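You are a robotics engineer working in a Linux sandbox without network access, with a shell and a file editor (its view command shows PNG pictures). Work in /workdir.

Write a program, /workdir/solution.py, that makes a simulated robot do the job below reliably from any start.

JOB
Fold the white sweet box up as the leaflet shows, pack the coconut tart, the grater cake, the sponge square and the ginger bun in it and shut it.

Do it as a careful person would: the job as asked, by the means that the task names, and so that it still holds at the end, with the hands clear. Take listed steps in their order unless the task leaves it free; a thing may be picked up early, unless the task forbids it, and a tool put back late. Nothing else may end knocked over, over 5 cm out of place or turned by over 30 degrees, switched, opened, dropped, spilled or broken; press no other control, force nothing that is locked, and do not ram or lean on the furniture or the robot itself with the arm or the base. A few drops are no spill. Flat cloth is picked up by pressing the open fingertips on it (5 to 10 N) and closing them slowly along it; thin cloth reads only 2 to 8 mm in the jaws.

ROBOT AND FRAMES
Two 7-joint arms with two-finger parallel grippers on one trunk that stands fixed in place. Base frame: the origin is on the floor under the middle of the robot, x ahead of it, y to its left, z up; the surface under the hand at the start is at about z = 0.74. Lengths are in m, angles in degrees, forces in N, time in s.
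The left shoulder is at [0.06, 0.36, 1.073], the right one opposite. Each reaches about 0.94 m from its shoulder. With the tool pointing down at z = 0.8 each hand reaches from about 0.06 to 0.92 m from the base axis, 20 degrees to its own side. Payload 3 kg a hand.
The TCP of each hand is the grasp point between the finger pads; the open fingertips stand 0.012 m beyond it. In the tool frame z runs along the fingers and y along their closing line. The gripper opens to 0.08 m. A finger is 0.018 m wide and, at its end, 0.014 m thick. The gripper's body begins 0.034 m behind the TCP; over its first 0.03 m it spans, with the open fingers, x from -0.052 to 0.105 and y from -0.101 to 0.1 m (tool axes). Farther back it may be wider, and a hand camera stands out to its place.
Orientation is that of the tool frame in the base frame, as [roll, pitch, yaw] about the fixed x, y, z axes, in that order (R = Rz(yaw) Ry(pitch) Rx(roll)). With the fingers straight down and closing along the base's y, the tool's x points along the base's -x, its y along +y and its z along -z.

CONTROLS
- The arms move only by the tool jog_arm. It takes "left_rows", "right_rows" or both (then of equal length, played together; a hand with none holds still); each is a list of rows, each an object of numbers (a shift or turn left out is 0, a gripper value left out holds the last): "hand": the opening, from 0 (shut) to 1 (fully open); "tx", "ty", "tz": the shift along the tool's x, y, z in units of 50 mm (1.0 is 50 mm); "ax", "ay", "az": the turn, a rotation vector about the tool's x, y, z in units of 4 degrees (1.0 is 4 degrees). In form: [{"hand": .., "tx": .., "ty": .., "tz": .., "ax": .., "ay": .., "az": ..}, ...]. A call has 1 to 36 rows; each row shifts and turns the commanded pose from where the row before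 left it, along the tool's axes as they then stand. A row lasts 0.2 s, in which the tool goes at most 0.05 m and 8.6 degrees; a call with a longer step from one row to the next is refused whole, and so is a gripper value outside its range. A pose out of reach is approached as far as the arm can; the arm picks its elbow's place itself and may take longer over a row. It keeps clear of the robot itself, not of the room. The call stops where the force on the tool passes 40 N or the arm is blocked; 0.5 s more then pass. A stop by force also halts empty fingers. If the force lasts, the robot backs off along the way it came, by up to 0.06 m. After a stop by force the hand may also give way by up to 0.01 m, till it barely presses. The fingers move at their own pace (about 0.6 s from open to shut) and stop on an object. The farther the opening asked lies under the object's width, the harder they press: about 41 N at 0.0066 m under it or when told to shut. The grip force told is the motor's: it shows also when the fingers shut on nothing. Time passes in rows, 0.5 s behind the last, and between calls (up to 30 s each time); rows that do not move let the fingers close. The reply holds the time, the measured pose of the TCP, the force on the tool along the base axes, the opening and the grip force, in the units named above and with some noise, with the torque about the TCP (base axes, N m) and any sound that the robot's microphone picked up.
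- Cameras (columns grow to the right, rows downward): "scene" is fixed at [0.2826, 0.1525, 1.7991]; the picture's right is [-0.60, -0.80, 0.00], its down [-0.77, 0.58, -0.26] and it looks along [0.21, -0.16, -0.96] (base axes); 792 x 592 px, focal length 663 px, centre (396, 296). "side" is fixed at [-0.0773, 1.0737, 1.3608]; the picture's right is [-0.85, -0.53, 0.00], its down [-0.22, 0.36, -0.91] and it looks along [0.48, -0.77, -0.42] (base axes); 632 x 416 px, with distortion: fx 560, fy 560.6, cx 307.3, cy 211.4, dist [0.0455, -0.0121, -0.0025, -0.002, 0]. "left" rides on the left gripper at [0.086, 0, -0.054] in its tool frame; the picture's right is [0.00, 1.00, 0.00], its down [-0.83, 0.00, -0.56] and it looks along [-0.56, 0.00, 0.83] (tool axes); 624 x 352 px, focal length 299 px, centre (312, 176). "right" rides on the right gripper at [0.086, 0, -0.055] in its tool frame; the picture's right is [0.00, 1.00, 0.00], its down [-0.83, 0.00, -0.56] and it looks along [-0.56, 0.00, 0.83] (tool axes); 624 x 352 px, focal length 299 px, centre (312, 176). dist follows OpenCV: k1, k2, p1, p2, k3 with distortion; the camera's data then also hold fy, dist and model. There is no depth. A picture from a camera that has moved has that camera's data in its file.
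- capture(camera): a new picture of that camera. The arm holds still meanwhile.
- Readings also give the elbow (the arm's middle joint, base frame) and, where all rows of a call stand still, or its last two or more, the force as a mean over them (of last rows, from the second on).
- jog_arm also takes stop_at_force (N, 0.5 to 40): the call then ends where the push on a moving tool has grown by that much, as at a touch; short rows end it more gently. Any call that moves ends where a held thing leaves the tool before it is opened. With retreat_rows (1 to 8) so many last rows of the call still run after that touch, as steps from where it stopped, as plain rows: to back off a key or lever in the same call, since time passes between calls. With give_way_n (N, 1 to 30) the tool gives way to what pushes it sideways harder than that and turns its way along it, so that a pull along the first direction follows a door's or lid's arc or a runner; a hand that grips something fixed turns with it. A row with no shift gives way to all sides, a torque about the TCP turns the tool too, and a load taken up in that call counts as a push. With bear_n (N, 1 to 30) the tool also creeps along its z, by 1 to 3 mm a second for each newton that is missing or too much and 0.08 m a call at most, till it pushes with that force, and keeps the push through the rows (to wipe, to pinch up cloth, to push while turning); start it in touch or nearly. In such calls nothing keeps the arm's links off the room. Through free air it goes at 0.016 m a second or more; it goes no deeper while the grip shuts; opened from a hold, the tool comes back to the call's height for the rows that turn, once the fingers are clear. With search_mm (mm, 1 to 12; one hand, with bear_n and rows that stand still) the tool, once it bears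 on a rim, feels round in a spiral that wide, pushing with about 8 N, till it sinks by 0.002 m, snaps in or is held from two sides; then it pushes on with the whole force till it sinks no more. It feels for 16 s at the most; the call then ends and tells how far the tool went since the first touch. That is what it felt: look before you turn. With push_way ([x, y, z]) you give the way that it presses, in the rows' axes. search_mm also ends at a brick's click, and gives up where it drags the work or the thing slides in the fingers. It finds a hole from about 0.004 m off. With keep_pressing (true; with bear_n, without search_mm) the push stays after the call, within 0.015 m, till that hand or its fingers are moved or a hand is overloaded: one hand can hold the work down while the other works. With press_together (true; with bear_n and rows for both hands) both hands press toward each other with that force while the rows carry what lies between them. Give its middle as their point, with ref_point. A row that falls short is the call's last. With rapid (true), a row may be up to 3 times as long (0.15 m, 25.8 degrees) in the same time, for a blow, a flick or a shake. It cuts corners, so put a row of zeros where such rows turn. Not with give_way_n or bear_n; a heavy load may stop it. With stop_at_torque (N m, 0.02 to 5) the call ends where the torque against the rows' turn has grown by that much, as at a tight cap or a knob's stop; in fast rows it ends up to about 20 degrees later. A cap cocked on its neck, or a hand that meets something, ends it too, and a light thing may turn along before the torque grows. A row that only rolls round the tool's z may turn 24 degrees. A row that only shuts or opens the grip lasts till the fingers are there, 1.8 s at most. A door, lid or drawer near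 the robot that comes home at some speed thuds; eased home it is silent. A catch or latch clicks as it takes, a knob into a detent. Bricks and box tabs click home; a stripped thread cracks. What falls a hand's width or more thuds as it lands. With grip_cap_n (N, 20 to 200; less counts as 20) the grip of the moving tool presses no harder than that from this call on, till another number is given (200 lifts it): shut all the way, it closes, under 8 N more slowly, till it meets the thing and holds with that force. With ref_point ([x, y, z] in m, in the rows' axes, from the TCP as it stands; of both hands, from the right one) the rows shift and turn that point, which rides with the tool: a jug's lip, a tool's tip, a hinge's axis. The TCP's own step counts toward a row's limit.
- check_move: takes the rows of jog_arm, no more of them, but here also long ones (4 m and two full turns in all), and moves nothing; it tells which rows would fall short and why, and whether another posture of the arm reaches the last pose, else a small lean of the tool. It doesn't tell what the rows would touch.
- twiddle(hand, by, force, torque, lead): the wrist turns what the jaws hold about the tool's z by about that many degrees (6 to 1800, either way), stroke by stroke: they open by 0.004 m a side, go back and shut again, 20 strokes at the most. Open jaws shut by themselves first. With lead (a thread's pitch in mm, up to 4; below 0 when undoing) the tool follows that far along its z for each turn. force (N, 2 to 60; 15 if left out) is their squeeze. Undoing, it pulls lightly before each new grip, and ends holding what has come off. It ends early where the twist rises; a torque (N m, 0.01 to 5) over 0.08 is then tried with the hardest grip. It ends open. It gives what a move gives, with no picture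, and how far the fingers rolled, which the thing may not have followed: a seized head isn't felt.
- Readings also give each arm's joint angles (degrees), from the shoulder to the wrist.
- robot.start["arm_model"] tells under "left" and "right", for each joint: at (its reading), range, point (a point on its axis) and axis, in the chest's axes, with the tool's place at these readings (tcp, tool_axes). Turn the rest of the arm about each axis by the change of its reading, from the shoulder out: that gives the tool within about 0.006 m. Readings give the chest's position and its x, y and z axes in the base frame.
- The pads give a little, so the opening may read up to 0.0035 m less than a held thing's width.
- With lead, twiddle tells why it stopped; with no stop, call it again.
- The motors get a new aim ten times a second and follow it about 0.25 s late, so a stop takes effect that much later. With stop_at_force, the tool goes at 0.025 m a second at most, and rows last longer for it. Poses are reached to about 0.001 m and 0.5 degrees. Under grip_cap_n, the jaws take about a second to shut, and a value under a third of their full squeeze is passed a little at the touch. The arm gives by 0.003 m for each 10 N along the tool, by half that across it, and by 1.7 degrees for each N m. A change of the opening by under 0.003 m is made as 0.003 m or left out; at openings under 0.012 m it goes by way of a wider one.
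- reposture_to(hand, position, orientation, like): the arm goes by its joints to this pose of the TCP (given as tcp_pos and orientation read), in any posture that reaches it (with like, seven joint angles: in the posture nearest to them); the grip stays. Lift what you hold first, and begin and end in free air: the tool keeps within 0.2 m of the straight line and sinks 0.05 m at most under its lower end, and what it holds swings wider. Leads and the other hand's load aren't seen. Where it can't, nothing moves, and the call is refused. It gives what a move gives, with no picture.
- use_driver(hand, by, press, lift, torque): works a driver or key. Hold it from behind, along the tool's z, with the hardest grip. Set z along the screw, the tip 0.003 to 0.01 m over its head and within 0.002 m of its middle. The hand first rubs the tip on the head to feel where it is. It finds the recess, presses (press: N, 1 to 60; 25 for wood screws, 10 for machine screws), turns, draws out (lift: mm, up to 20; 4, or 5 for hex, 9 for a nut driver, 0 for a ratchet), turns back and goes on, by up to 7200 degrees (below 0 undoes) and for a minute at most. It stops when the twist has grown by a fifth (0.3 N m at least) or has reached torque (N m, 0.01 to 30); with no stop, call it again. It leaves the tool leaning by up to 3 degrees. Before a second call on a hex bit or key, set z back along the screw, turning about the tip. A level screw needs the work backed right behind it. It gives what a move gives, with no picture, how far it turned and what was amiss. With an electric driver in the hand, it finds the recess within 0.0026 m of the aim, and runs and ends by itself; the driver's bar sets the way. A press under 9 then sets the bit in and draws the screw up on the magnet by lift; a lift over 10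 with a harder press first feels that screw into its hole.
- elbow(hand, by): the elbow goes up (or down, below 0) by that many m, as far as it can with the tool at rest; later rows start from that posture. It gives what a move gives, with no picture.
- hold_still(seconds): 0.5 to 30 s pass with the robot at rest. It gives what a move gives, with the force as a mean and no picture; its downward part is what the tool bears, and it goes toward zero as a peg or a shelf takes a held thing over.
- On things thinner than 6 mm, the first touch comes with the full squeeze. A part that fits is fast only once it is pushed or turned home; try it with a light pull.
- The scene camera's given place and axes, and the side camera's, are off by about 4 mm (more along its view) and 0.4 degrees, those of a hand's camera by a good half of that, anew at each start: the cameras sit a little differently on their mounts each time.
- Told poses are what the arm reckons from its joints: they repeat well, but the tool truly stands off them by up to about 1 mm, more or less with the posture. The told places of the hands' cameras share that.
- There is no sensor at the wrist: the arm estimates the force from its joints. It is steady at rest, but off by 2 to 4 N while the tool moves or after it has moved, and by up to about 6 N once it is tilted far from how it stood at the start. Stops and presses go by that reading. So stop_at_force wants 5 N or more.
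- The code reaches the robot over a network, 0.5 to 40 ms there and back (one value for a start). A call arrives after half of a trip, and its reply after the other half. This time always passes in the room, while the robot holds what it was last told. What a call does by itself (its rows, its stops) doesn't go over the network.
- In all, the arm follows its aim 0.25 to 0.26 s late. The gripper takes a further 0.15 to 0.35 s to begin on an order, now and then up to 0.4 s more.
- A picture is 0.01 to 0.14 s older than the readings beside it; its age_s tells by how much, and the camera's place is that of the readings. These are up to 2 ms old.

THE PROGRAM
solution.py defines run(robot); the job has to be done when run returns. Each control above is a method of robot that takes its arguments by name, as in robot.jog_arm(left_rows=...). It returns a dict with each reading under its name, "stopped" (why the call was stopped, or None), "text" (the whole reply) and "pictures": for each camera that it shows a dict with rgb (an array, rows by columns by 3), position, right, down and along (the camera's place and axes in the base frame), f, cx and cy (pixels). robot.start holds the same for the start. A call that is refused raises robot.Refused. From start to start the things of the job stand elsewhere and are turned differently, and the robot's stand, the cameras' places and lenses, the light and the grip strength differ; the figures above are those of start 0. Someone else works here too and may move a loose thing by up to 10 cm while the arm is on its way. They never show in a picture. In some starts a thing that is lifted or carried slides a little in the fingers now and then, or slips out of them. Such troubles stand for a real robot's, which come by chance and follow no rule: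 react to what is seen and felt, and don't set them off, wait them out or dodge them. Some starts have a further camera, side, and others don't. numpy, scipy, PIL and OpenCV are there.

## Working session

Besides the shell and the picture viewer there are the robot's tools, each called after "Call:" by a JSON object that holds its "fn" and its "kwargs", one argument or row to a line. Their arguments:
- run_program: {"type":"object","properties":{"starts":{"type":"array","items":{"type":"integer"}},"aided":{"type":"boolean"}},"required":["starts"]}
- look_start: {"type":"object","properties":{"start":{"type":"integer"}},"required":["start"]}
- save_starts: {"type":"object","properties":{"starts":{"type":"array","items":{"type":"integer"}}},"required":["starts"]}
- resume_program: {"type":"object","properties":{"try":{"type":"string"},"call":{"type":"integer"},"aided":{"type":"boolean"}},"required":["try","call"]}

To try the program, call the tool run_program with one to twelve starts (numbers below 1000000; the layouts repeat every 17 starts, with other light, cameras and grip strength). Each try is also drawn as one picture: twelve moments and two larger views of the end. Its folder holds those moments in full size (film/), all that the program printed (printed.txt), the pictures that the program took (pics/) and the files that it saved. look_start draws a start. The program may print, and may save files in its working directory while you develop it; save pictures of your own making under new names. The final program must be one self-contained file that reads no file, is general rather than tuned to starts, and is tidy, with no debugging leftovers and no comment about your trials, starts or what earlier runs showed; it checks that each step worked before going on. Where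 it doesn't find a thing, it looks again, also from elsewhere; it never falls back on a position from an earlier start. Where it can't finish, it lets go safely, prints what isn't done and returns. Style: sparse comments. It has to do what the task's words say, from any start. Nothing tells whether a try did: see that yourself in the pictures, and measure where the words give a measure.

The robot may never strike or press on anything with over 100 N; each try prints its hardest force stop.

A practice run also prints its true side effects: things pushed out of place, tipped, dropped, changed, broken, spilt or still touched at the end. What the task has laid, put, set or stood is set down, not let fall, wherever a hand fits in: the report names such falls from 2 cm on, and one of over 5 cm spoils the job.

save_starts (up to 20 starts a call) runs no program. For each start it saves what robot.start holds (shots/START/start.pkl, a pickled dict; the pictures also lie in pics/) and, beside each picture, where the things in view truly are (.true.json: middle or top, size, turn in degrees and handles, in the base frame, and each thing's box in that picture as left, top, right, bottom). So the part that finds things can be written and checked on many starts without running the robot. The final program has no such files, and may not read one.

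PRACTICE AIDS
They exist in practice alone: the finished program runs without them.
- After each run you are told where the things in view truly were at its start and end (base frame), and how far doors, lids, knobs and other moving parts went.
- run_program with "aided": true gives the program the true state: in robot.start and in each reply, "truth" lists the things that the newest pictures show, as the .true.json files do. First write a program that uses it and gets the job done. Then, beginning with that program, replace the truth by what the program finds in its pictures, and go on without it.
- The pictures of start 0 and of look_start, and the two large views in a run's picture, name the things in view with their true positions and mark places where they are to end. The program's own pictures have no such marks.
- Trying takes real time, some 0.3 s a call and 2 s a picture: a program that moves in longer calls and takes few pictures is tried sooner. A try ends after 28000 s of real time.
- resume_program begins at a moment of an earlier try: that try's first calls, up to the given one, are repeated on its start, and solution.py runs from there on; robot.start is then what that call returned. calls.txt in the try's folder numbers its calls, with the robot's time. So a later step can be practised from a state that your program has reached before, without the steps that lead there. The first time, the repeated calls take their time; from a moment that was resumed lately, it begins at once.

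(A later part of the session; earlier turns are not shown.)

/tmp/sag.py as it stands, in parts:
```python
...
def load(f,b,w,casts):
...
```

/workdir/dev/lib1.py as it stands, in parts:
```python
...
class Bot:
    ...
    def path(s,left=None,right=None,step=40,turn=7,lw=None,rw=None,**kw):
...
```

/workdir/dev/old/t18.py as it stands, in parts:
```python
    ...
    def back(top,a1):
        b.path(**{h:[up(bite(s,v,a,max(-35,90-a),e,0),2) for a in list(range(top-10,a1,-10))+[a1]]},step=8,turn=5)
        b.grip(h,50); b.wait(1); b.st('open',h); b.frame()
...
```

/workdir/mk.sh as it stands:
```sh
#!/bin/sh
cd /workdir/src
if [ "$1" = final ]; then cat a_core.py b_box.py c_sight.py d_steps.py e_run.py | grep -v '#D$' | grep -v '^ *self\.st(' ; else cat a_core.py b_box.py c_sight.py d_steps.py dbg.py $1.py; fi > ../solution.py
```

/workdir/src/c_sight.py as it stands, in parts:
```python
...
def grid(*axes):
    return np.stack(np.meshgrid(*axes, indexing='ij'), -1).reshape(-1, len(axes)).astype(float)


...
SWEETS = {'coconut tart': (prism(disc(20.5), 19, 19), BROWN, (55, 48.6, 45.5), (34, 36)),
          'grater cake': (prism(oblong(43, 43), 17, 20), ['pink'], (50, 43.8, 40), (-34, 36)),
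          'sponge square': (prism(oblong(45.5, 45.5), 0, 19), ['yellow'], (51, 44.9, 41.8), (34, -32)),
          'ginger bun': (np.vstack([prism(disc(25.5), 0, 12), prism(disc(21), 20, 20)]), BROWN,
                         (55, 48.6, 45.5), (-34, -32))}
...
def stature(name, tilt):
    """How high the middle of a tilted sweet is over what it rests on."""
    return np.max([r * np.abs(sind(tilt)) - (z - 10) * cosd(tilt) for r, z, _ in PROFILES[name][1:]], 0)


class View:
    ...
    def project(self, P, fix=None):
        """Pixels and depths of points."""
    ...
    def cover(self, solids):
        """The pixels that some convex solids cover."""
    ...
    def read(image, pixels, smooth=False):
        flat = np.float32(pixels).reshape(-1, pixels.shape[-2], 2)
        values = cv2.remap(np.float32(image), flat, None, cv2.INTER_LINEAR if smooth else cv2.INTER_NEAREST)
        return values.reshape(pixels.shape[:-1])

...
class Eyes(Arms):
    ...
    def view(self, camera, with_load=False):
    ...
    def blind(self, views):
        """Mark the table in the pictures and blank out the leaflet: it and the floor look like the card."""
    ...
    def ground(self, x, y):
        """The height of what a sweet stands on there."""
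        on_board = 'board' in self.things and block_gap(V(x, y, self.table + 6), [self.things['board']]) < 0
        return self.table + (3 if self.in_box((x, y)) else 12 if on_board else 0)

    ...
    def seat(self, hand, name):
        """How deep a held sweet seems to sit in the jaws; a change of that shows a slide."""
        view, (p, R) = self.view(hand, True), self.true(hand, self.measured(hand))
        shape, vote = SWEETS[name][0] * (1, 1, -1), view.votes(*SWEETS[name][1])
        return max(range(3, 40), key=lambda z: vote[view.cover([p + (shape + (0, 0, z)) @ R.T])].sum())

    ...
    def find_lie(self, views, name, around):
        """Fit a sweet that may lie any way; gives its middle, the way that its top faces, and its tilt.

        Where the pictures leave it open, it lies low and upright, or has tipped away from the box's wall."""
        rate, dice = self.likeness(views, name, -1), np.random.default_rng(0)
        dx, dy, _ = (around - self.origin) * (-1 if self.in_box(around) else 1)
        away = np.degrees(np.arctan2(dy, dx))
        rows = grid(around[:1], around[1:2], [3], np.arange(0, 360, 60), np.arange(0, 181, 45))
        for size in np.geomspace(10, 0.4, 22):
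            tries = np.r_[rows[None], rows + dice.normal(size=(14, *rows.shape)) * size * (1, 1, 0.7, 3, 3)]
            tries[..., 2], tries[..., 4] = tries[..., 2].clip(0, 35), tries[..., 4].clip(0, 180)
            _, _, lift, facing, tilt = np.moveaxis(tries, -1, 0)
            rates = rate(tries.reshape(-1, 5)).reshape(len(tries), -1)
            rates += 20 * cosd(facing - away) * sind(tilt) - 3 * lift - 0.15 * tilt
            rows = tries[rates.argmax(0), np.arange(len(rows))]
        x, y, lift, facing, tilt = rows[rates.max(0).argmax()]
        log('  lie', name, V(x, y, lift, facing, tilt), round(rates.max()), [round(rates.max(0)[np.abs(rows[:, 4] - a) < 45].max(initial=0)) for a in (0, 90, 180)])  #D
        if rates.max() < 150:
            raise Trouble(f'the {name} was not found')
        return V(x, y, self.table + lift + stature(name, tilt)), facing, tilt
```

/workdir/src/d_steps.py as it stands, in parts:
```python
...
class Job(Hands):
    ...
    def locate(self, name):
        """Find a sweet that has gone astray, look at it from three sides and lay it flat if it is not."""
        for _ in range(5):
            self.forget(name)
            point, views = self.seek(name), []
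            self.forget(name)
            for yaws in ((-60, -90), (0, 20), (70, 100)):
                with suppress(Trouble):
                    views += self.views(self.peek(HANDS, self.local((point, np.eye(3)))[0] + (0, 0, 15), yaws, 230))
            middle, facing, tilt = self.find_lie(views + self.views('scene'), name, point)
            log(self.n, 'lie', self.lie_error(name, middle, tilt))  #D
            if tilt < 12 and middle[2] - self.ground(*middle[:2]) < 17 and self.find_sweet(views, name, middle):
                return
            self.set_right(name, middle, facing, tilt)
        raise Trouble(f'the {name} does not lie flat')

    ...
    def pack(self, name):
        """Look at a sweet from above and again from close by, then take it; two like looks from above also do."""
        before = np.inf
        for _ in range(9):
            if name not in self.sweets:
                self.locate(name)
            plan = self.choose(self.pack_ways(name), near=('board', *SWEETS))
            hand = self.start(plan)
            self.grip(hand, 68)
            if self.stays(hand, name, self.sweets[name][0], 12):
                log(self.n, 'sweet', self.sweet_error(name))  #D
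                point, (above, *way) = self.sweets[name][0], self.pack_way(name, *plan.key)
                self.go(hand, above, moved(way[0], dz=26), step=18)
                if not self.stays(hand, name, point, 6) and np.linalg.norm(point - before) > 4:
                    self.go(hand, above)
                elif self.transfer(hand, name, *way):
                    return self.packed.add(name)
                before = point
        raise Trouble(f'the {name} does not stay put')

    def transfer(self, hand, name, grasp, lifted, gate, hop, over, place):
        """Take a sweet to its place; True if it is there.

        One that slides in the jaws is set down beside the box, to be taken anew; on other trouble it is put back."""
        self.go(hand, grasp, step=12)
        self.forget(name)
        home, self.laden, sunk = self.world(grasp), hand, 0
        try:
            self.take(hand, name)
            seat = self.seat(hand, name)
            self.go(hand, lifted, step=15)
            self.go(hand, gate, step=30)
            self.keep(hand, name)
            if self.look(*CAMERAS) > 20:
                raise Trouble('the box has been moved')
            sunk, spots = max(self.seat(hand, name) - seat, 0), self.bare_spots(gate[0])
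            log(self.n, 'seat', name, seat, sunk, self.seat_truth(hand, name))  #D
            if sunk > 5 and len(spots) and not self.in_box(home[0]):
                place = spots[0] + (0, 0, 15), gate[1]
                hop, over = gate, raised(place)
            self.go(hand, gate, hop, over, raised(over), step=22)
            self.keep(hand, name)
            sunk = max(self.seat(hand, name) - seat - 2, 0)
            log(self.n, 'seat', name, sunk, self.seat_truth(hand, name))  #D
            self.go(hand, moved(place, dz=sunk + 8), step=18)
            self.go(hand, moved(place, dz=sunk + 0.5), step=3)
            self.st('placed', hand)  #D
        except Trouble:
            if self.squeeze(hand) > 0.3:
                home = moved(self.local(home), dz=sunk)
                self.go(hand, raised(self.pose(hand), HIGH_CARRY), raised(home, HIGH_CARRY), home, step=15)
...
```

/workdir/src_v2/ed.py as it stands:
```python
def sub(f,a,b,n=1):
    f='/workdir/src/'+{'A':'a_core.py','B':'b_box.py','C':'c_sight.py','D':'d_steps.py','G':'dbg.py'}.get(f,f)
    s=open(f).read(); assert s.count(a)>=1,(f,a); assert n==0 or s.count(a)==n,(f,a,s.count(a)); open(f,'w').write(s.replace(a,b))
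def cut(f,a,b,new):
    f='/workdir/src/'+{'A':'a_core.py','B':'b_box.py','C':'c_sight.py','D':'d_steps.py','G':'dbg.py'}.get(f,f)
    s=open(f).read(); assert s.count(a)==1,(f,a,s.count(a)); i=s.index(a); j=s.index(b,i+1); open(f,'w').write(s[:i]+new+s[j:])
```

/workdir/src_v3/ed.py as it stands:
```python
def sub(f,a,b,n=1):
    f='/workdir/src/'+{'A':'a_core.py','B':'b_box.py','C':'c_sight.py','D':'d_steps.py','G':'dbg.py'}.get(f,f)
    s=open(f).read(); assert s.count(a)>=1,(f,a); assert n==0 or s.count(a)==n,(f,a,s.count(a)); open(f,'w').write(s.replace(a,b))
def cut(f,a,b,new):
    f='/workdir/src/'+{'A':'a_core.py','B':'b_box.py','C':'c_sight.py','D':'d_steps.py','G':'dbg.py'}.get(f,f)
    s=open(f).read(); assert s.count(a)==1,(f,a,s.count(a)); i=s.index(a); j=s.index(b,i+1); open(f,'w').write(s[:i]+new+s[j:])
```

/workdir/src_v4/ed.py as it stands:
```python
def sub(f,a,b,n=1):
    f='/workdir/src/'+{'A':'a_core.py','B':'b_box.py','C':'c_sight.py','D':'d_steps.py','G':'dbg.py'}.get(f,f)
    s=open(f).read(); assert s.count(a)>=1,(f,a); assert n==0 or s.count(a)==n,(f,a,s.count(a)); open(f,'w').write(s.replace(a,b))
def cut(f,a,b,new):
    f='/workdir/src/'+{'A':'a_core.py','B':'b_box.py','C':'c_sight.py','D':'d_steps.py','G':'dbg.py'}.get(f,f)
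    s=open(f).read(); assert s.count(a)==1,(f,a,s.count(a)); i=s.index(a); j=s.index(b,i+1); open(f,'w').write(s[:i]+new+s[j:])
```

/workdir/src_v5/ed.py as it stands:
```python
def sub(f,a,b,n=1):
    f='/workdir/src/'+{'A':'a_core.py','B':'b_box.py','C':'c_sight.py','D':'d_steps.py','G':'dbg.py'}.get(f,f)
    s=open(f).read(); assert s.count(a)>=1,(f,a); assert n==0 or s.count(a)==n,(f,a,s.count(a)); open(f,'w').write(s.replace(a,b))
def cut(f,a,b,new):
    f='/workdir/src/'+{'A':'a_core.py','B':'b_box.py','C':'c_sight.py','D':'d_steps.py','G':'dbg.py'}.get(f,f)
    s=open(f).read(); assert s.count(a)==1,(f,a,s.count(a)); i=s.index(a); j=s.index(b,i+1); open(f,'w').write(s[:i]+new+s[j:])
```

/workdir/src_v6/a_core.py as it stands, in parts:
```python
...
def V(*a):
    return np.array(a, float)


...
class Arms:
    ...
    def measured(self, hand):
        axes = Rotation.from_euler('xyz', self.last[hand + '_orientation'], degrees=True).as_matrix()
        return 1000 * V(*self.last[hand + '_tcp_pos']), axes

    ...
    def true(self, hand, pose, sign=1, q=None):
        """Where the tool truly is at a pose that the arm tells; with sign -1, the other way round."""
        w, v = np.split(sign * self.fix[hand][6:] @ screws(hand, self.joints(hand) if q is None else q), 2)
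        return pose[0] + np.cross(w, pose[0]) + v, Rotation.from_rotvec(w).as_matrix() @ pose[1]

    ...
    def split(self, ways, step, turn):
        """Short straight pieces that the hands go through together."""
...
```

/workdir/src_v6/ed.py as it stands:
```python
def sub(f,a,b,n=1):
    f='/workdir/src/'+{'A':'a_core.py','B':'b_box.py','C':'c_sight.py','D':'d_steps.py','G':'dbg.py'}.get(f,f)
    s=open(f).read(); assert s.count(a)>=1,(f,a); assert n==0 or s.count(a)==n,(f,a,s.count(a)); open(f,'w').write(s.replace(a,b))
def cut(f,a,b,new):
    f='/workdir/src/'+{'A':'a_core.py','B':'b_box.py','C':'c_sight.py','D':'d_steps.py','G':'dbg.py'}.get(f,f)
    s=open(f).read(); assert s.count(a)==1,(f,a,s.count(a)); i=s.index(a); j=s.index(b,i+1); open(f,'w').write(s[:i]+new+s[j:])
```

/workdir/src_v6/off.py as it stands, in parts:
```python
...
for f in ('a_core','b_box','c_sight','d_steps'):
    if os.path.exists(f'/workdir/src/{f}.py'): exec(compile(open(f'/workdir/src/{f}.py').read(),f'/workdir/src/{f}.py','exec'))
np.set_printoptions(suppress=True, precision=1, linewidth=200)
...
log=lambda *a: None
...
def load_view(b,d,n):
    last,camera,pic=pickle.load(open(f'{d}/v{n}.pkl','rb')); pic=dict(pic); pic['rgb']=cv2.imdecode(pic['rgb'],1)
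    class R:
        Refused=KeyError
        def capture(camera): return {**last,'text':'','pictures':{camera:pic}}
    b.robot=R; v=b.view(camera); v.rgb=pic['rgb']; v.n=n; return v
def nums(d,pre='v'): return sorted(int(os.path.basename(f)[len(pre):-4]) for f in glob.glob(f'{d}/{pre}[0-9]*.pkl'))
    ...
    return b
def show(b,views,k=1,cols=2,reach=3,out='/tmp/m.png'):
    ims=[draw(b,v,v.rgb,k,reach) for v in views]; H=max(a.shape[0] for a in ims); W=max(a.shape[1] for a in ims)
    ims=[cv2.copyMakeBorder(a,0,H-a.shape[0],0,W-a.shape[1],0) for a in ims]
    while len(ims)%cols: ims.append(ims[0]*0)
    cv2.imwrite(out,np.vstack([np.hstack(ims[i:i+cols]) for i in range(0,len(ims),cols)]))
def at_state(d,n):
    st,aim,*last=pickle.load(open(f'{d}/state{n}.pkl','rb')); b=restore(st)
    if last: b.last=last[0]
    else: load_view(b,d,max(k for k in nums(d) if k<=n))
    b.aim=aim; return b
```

```bash
cd /workdir && cat > /tmp/seats.py <<'E'
import sys; sys.path.insert(0,'/workdir/src')
from off import *
import re
COL=np.array([(40,40,160),(200,200,200),(90,160,200),(20,60,110),(200,80,255),(0,230,255),(60,90,110),(10,50,140)],np.uint8)
S=[]
for d in sorted(glob.glob('runs/17[1-9]_start*')):
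    if not os.path.exists(d+'/log.txt'): continue
    L=open(d+'/log.txt').read().split('\n'); vs=nums(d); hand=None; take=None
    for l in L:
        m=re.match(r"(\d+) plan (\w)",l)
        if m: hand={'l':'left','r':'right'}[m[2]]
        m=re.match(r"(\d+) take",l)
        if m: take=int(m[1])
        m=re.match(r"(\d+) seat ([a-z ]+) (\d+) (\d+ )?\((array\(\[(.*?)\]\))?",l)
        if not m: continue
        n=int(m[1]); name=m[2]; z=float(m[6].split(',')[2]) if m[6] else np.nan
        ks=([min(k for k in vs if k>take)] if m[4] else [])+[n]
        for j,k in enumerate(ks):
            b=at_state(d,max(q for q in nums(d,'state') if q<=k))
            st=pickle.load(open(f"{d}/look{max(q for q in nums(d,'look') if q<=k)}.pkl",'rb'))[0]
            last,camera,pic=pickle.load(open(f'{d}/v{k}.pkl','rb'))
            S.append(dict(d=d,k=k,name=name,hand=hand,z=z,first=len(ks)==2 and j==0,casts=st['casts'],fix=st['fix']))
pickle.dump(S,open('/tmp/seats.pkl','wb')); print(len(S))
E
python /tmp/seats.py; cat > /tmp/seats2.py <<'E'
import sys; sys.path.insert(0,'/workdir/src')
from off import *
S=pickle.load(open('/tmp/seats.pkl','rb'))
COL=np.array([(40,40,160),(200,200,200),(90,160,200),(20,60,110),(200,80,255),(0,230,255),(60,90,110),(10,50,140)],np.uint8)
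ims=[]; line=''
for s in S:
    b=at_state(s['d'],max(q for q in nums(s['d'],'state') if q<=s['k'])); b.casts=s['casts']; b.fix=s['fix']
    v=load_view(b,s['d'],s['k']); z=b.seat(s['hand'],s['name'])
    if s['first']: print(line); line=f"{s['d'][5:]} {s['name']}: "
    line+=f" {s['k']}:{z}({s['z']})"
    if f"{s['d'][14:]}:{s['k']}" in sys.argv[1:]:
        k=COL[v.kind]; k[~v.clear]//=3
        p,R=b.true(s['hand'],b.measured(s['hand'])); m=v.cover([p+(SWEETS[s['name']][0]*(1,1,-1)+(0,0,z))@R.T])
        cv2.drawContours(k,cv2.findContours(np.uint8(m),cv2.RETR_EXTERNAL,cv2.CHAIN_APPROX_NONE)[0],-1,(0,255,0),1)
        im=np.vstack([cv2.resize(np.ascontiguousarray(x[110:,180:-180]),(240,220)) for x in (v.rgb[...,::-1],k)]); cv2.putText(im,f"{s['d'][14:]}:{s['k']} {z}",(2,16),0,.5,(0,255,255),1); ims.append(im)
print(line)
if ims:
  while len(ims)%6: ims.append(ims[0]*0)
  cv2.imwrite('/tmp/m.png',np.vstack([np.hstack(ims[i:i+6]) for i in range(0,len(ims),6)]))
E
python /tmp/seats2.py
```

```text
119

171_start100 coconut tart:  578:16(4.3) 588:16(4.3) 593:16(5.2)
171_start100 coconut tart:  621:16(4.8) 630:17(4.8) 635:16(4.3)
171_start100 coconut tart:  663:17(5.3) 673:17(5.3) 678:17(4.9)
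171_start100 coconut tart:  706:17(4.4) 715:16(4.4) 720:16(5.3)
171_start100 coconut tart:  748:16(4.9) 758:16(4.9) 763:16(4.3)
171_start100 coconut tart:  791:16(3.9) 800:17(3.9) 805:16(4.1)
171_start100 coconut tart:  833:16(4.6) 843:16(4.6) 848:17(4.9)
171_start100 coconut tart:  888:17(5.0) 897:17(5.0) 902:17(5.5)
171_start100 grater cake:  931:17(7.2) 940:18(7.2) 945:19(7.3)
171_start100 sponge square:  1027:14(5.2) 1036:14(5.2) 1041:13(5.3)
171_start100 ginger bun:  1069:11(4.7) 1078:11(4.7) 1083:10(4.3)
171_start101 coconut tart:  552:15(4.3) 562:15(4.3) 567:16(4.0)
171_start101 grater cake:  600:17(7.4) 609:17(7.4) 614:18(7.4)
171_start101 sponge square:  642:15(5.2) 651:15(5.2) 656:14(4.8)
171_start101 ginger bun:  684:17(6.5) 693:17(6.5) 698:17(7.2)
171_start106 coconut tart:  527:15(5.6) 536:17(5.6) 541:17(5.6)
171_start106 grater cake:  575:16(4.1) 584:16(4.1) 589:16(4.8)
171_start106 sponge square:  617:22(5.8) 626:17(5.8) 631:18(6.3)
171_start106 ginger bun:  660:18(4.9) 669:17(4.9) 674:11(5.1)
171_start122 coconut tart:  490:16(4.5) 499:17(4.5) 504:16(4.8)
171_start122 grater cake:  537:17(4.3) 546:16(4.3) 551:16(4.4)
171_start122 sponge square:  681:15(6.6) 690:18(6.6) 695:22(12.7)
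171_start122 ginger bun:  723:12(4.4) 733:11(4.4) 738:10(4.4)
171_start92 coconut tart:  501:16(4.7) 510:16(4.7) 515:16(4.7)
171_start92 grater cake:  549:18(6.2) 558:18(6.2) 563:21(8.6)
171_start92 sponge square:  591:14(4.3) 600:14(4.3) 605:13(4.4)
171_start92 ginger bun:  634:14(5.5) 643:13(5.5) 648:13(4.8)
171_start93 coconut tart:  506:14(3.7) 516:15(3.7) 521:15(3.6)
171_start93 grater cake:  550:18(7.6) 559:19(7.6) 564:19(7.6)
171_start93 sponge square:  592:14(4.8) 602:16(4.8)
171_start93 sponge square:  667:38(5.8) 676:34(5.8) 681:18(7.0)
171_start93 ginger bun:  710:18(7.7) 719:18(7.7) 724:17(7.5)
171_start96 coconut tart:  501:16(3.7) 510:16(3.7) 515:16(4.1)
171_start96 grater cake:  549:16(4.5) 558:16(4.5) 563:16(4.6)
171_start96 sponge square:  596:15(6.2) 605:17(6.2) 610:17(6.4)
171_start96 ginger bun:  639:12(4.4) 648:17(4.4) 653:11(4.4)
171_start98 coconut tart:  528:16(4.5) 537:17(4.5) 542:17(4.9)
171_start98 grater cake:  570:17(7.4) 579:21(7.4) 584:22(8.5)
171_start98 sponge square:  612:16(7.6) 621:20(7.6) 626:22(9.2)
171_start98 ginger bun:  655:18(7.9) 665:17(7.9) 670:16(7.8)
```

```bash
cd /workdir && python /tmp/seats2.py 106:617 106:626 106:660 106:669 106:674 93:667 93:676 93:681 96:639 96:648 98:612 98:626 >/dev/null
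```

```text
(no output)
```

View /tmp/m.png

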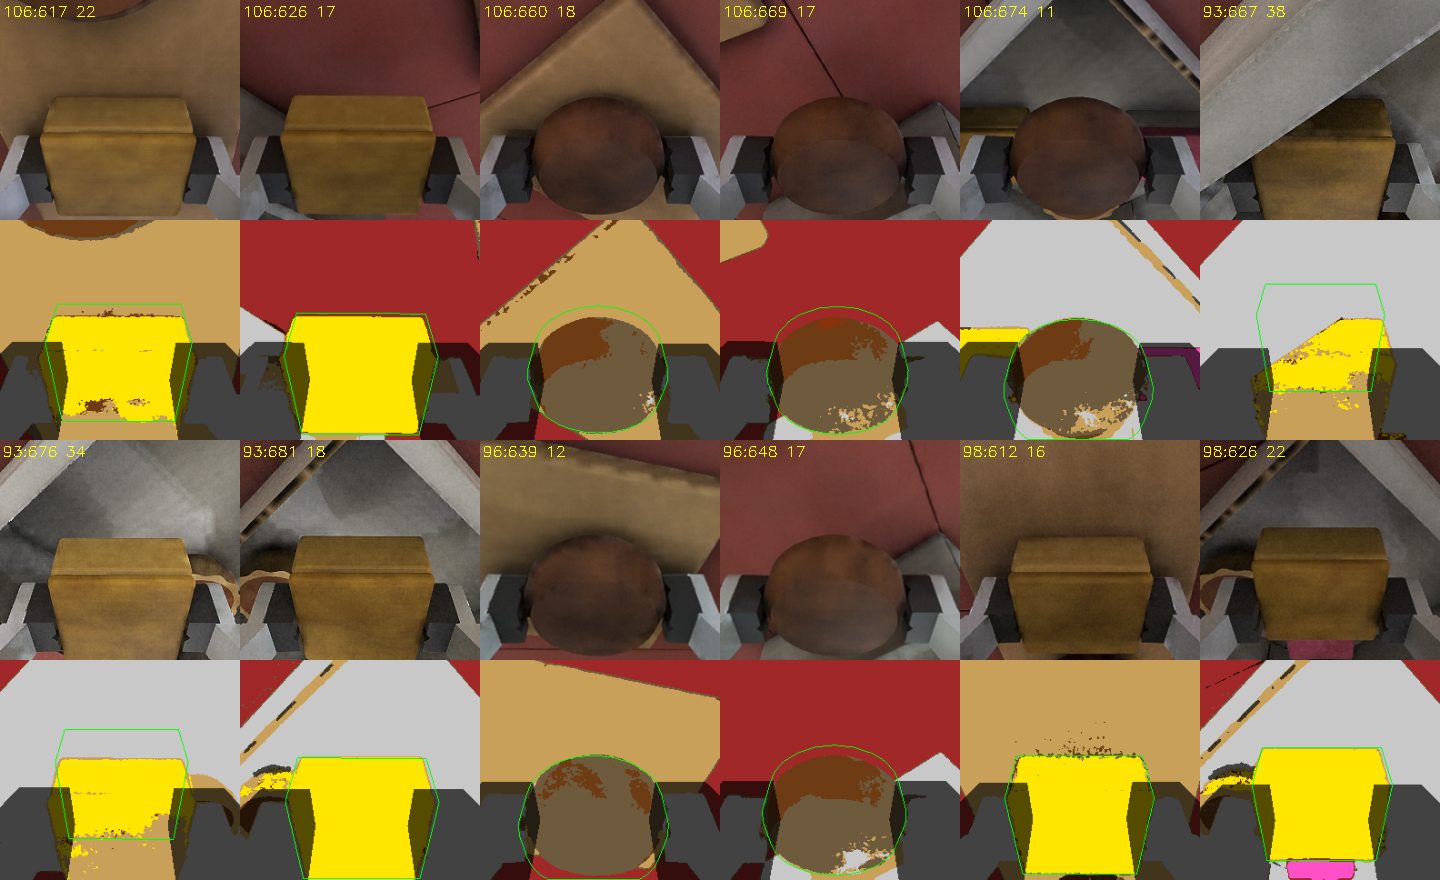

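```bash
cd /workdir && PYTHONPATH=src python - <<'E'
from ed import *
sub('C','''        """How deep a held sweet seems to sit in the jaws; a change of that shows a slide."""
''','''        """How deep a held sweet seems to sit in the jaws, by its near edge; a change of that shows a slide."""
''')
sub('C','''        return max(range(3, 40), key=lambda z''','''        vote[int(view.project(p)[0][1]):] = 0
        return max(range(3, 34), key=lambda z''')
sub('C','''        away = np.degrees(np.arctan2(dy, dx))
        rows = grid(around[:1], around[1:2], [3], np''','''        away, floor = np.degrees(np.arctan2(dy, dx)), self.ground(*around[:2]) - self.table
        rows = grid(around[:1], around[1:2], [floor], np''')
sub('C',"- 3 * lift - 0.15 * tilt","- 3 * np.abs(lift - floor) - 0.15 * tilt")
sub('D',"if tilt < 12 and middle[2]","if tilt < 18 and middle[2]")
sub('D',"""        for _ in range(9):
            if name not in self.sweets:""","""        for turn in range(9):
            if name not in self.sweets:""")
sub('D',"elif self.transfer(hand, name, *way):","elif self.transfer(hand, name, *way, wary=turn < 4):")
sub('D',"def transfer(self, hand, name, grasp, lifted, gate, hop, over, place):","def transfer(self, hand, name, grasp, lifted, gate, hop, over, place, wary):")
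sub('D',"One that slides in the jaws is set down beside the box, to be taken anew; on other trouble it is put back.","If wary, one that slides in the jaws is set down to be taken anew; on other trouble it is put back.")
sub('D',"if sunk > 5 and len(spots)","if wary and sunk > 5 and len(spots)")
sub('D',"sunk = max(self.seat(hand, name) - seat - 2, 0)","sunk = np.clip(self.seat(hand, name) - seat - 2, 0, 12)")
sub('D',"sunk, spots = max(self.seat(hand, name) - seat, 0), self","sunk, spots = np.clip(self.seat(hand, name) - seat, 0, 12), self")
E
python /tmp/seats2.py; grep -n " lie " runs/171_start*/log.txt | cut -c1-170; cat /tmp/fal.py
```

```text
171_start100 coconut tart:  578:16(4.3) 588:16(4.3) 593:16(5.2)
171_start100 coconut tart:  621:17(4.8) 630:16(4.8) 635:16(4.3)
171_start100 coconut tart:  663:17(5.3) 673:16(5.3) 678:16(4.9)
171_start100 coconut tart:  706:17(4.4) 715:16(4.4) 720:16(5.3)
171_start100 coconut tart:  748:16(4.9) 758:15(4.9) 763:16(4.3)
171_start100 coconut tart:  791:16(3.9) 800:15(3.9) 805:15(4.1)
171_start100 coconut tart:  833:16(4.6) 843:16(4.6) 848:16(4.9)
171_start100 coconut tart:  888:17(5.0) 897:16(5.0) 902:17(5.5)
171_start100 grater cake:  931:17(7.2) 940:19(7.2) 945:19(7.3)
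171_start100 sponge square:  1027:14(5.2) 1036:14(5.2) 1041:13(5.3)
171_start100 ginger bun:  1069:11(4.7) 1078:11(4.7) 1083:10(4.3)
171_start101 coconut tart:  552:16(4.3) 562:15(4.3) 567:16(4.0)
171_start101 grater cake:  600:18(7.4) 609:19(7.4) 614:20(7.4)
171_start101 sponge square:  642:15(5.2) 651:15(5.2) 656:14(4.8)
171_start101 ginger bun:  684:19(6.5) 693:18(6.5) 698:17(7.2)
171_start106 coconut tart:  527:16(5.6) 536:17(5.6) 541:17(5.6)
171_start106 grater cake:  575:18(4.1) 584:17(4.1) 589:17(4.8)
171_start106 sponge square:  617:15(5.8) 626:15(5.8) 631:16(6.3)
171_start106 ginger bun:  660:11(4.9) 669:11(4.9) 674:11(5.1)
171_start122 coconut tart:  490:17(4.5) 499:16(4.5) 504:16(4.8)
171_start122 grater cake:  537:18(4.3) 546:16(4.3) 551:16(4.4)
171_start122 sponge square:  681:16(6.6) 690:17(6.6) 695:22(12.7)
171_start122 ginger bun:  723:11(4.4) 733:11(4.4) 738:10(4.4)
171_start92 coconut tart:  501:16(4.7) 510:16(4.7) 515:17(4.7)
171_start92 grater cake:  549:18(6.2) 558:19(6.2) 563:21(8.6)
171_start92 sponge square:  591:14(4.3) 600:14(4.3) 605:13(4.4)
171_start92 ginger bun:  634:14(5.5) 643:13(5.5) 648:13(4.8)
171_start93 coconut tart:  506:14(3.7) 516:15(3.7) 521:15(3.6)
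171_start93 grater cake:  550:18(7.6) 559:20(7.6) 564:20(7.6)
171_start93 sponge square:  592:14(4.8) 602:16(4.8)
171_start93 sponge square:  667:9(5.8) 676:16(5.8) 681:18(7.0)
171_start93 ginger bun:  710:19(7.7) 719:18(7.7) 724:16(7.5)
171_start96 coconut tart:  501:16(3.7) 510:16(3.7) 515:16(4.1)
171_start96 grater cake:  549:18(4.5) 558:17(4.5) 563:18(4.6)
171_start96 sponge square:  596:16(6.2) 605:17(6.2) 610:16(6.4)
171_start96 ginger bun:  639:12(4.4) 648:11(4.4) 653:11(4.4)
171_start98 coconut tart:  528:16(4.5) 537:17(4.5) 542:17(4.9)
171_start98 grater cake:  570:17(7.4) 579:21(7.4) 584:22(8.5)
171_start98 sponge square:  612:15(7.6) 621:18(7.6) 626:21(9.2)
171_start98 ginger bun:  655:19(7.9) 665:18(7.9) 670:16(7.8)
runs/171_start100/log.txt:191:  lie coconut tart [561.1 -87.6   4.6 201.6  13. ] 608 [608, 0, 0]
runs/171_start100/log.txt:192:500 lie ('coconut tart', array([ -69.5, -194.9,   18.8]), 13, array([ 3.1,  1.4, -3.2]), 0)
runs/171_start100/log.txt:209:  lie coconut tart [469.5 -74.4   0.  314.1   0. ] 1183 [1183, 0, 0]
runs/171_start100/log.txt:210:537 lie ('coconut tart', array([-150.9, -151.5,   10. ]), 0, array([ 0.5, -1.4,  0. ]), 0)
runs/171_start100/log.txt:226:  lie coconut tart [469.6 -74.4   0.  194.8   0.8] 1218 [1218, 0, 0]
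runs/171_start100/log.txt:227:558 lie ('coconut tart', array([-150.6, -151.7,   10.3]), 1, array([ 0.6, -1.4,  0.3]), 0)
runs/171_start100/log.txt:410:  lie sponge square [ 719.8 -120.5    8.4  167.     1.3] 1720 [1720, 0, 1707]
runs/171_start100/log.txt:411:1007 lie ('sponge square', array([  67.7, -279.9,   18.9]), 1, array([ 1.8,  0.5, -3.1]), 0)
runs/171_start122/log.txt:233:  lie sponge square [ 592.2 -162.8    4.2  291.    15.2] 1901 [1901, 0, 1870]
runs/171_start122/log.txt:234:618 lie ('sponge square', array([ -67.5, -275.8,   19.9]), 15, array([ 2.2,  0.2, -2.1]), 0)
runs/171_start122/log.txt:247:  lie sponge square [ 520.6 -134.1    0.    21.2    0. ] 1542 [1542, 0, 1514]
runs/171_start122/log.txt:248:650 lie ('sponge square', array([-125., -224.,   10.]), 0, array([0.6, 0.9, 0. ]), 0)
runs/171_start93/log.txt:242:  lie sponge square [607.1 100.3   0.  335.9   0. ] 1183 [1183, 0, 1156]
runs/171_start93/log.txt:243:642 lie ('sponge square', array([ 35.6, -33.9,  10. ]), 0, array([ 1.1,  1.3, -3. ]), 0)
import sys,re; sys.path.insert(0,'/workdir/src')
import off
from off import *
off.log=lambda *a: print(*a)
for d in sys.argv[1:]:
    L=open(d+'/log.txt').read(); n=int(re.search(r'STATE (\d+)',L)[1]); T=pickle.load(open(d+'/sweets.pkl','rb'))
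    far=eval(re.search(r'^views (.*)',L,re.M)[1])
    for name,vs in re.findall(r'^close (.*) (\[.*\])',L,re.M):
        b=at_state(d,n)
        for o in SWEETS: b.things.pop(o,None)
        c=1000*V(*T[name]['centre']); t=time.time()
        r=b.glimpse(b.blind([load_view(b,d,k) for k in far]),name); t1=time.time()
        r2=b.find_lie(b.blind([load_view(b,d,k) for k in eval(vs)]),name,r if r is not None and np.linalg.norm(r-c)<60 else c); t2=time.time()
        ways=b.righting_ways(name,b.local((r2[0],np.eye(3)))[0],r2[1]-b.spot[2],r2[2]); t3=time.time()
        print(name,'true tilt',T[name]['tilt'],None if r is None else r-c,(r2[0]-c,round(r2[1]-b.spot[2])%360,round(r2[2])),len(ways),'%.1fs %.1fs %.1fs'%(t1-t,t2-t1,t3-t2))
        try:
            p=b.choose(ways,near=('board',*SWEETS)); print('   ',p.hand,p.key,round(p.room),*[(q[0],np.degrees(np.arccos(-q[1][2,2])).round()) for q in (p.poses[2],p.poses[-1])],'%.1fs'%(time.time()-t3))
        except Trouble as e: print('   ',e)
```

```bash
cd /workdir && cat > /tmp/lies.py <<'E'
import sys,re; sys.path.insert(0,'/workdir/src')
import off
from off import *
off.log=lambda *a: print(*a)
for d in sys.argv[1:]:
    L=open(d+'/log.txt').read(); vs=nums(d)
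    for m in re.finditer(r"  lie ([a-z ]+) \[(.*?)\].*\n(\d+) lie .*array\(\[(.*?)\]\), (\d+)\)",L):
        name,row,n,err=m[1],V(*map(float,m[2].split())),int(m[3]),V(*map(float,m[4].split(',')))
        b=at_state(d,max(q for q in nums(d,'state') if q<=n))
        st=pickle.load(open(f"{d}/look{max(q for q in nums(d,'look') if q<=n)}.pkl",'rb'))[0]
        for k in ('casts','fix','spot','things'): setattr(b,k,st[k])
        b.things.pop(name,None)
        true=V(row[0],row[1],b.table+row[2]+stature(name,row[4]))-err
        views=b.blind([load_view(b,d,k) for k in [k for k in vs if k<=n][-4:]])
        r=b.find_lie(views,name,true+(3,-3,0)); print(d,n,name,'true tilt',m[5],'err',r[0]-true,'tilt',round(r[2]),[v.camera for v in views])
E
python /tmp/lies.py runs/171_start100 runs/171_start122 runs/171_start93 runs/170_start88 2>&1 | grep -v "^  lie"; python /tmp/fal.py runs/167_start88 2>&1 | grep "true tilt"
```

```text
runs/171_start100 500 coconut tart true tilt 0 err [ 2.6  1.9 -2. ] tilt 12 ['right', 'right', 'right', 'scene']
runs/171_start100 537 coconut tart true tilt 0 err [ 0.7 -1.1  0.1] tilt 0 ['left', 'left', 'right', 'scene']
runs/171_start100 558 coconut tart true tilt 0 err [ 0.8 -1.1  0.8] tilt 2 ['left', 'left', 'right', 'scene']
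runs/171_start100 1007 sponge square true tilt 0 err [ 1.4  0.1 -1.9] tilt 0 ['right', 'right', 'right', 'scene']
runs/171_start122 618 sponge square true tilt 0 err [ 1.7  0.4 -0.8] tilt 0 ['right', 'right', 'right', 'scene']
runs/171_start122 650 sponge square true tilt 0 err [0.5 0.8 0. ] tilt 0 ['right', 'right', 'right', 'scene']
runs/171_start93 642 sponge square true tilt 0 err [ 1.1  1.4 -2.8] tilt 0 ['left', 'left', 'right', 'scene']
Traceback (most recent call last):
  File "/tmp/lies.py", line 10, in <module>
    st=pickle.load(open(f"{d}/look{max(q for q in nums(d,'look') if q<=n)}.pkl",'rb'))[0]
                                   ~~~^^^^^^^^^^^^^^^^^^^^^^^^^^^^^^^^^^^
ValueError: max() iterable argument is empty
coconut tart true tilt 72 [-243.  -84.  -25.] (array([-1.3,  0.2,  1.2]), 349, 70) 7 5.9s 2.0s 1.8s
grater cake true tilt 90 [ -3.  -9. -21.] (array([-0.1, -0.2,  1. ]), 271, 90) 24 6.6s 2.4s 2.2s
sponge square true tilt 90 [  7.  -8. -22.] (array([-1.3, -0.3,  1.1]), 269, 91) 24 5.5s 2.3s 3.8s
ginger bun true tilt 176 [-1.  0. -9.] (array([-1.2,  0.2,  1. ]), 293, 176) 4 5.4s 2.1s 4.2s
```

```bash
cd /workdir && ./mk.sh final && grep -n "log(\|self\.st(\|#D" solution.py; python -c "import solution; print('ok')"; awk 'length>121' solution.py | wc -l; wc -l solution.py; python -m pyflakes solution.py 2>&1 | head; cp solution.py dev/final_172.py; mkdir -p src_v7 && cp src/*.py src_v7/
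```

```text
564:# log(red / green) and log(green / blue), less those of the table as the same camera sees it
640:        hue = np.log(rgb[..., :2] / rgb[..., 1:])
ok
0
2241 solution.py
python3.13: No module named pyflakes
```

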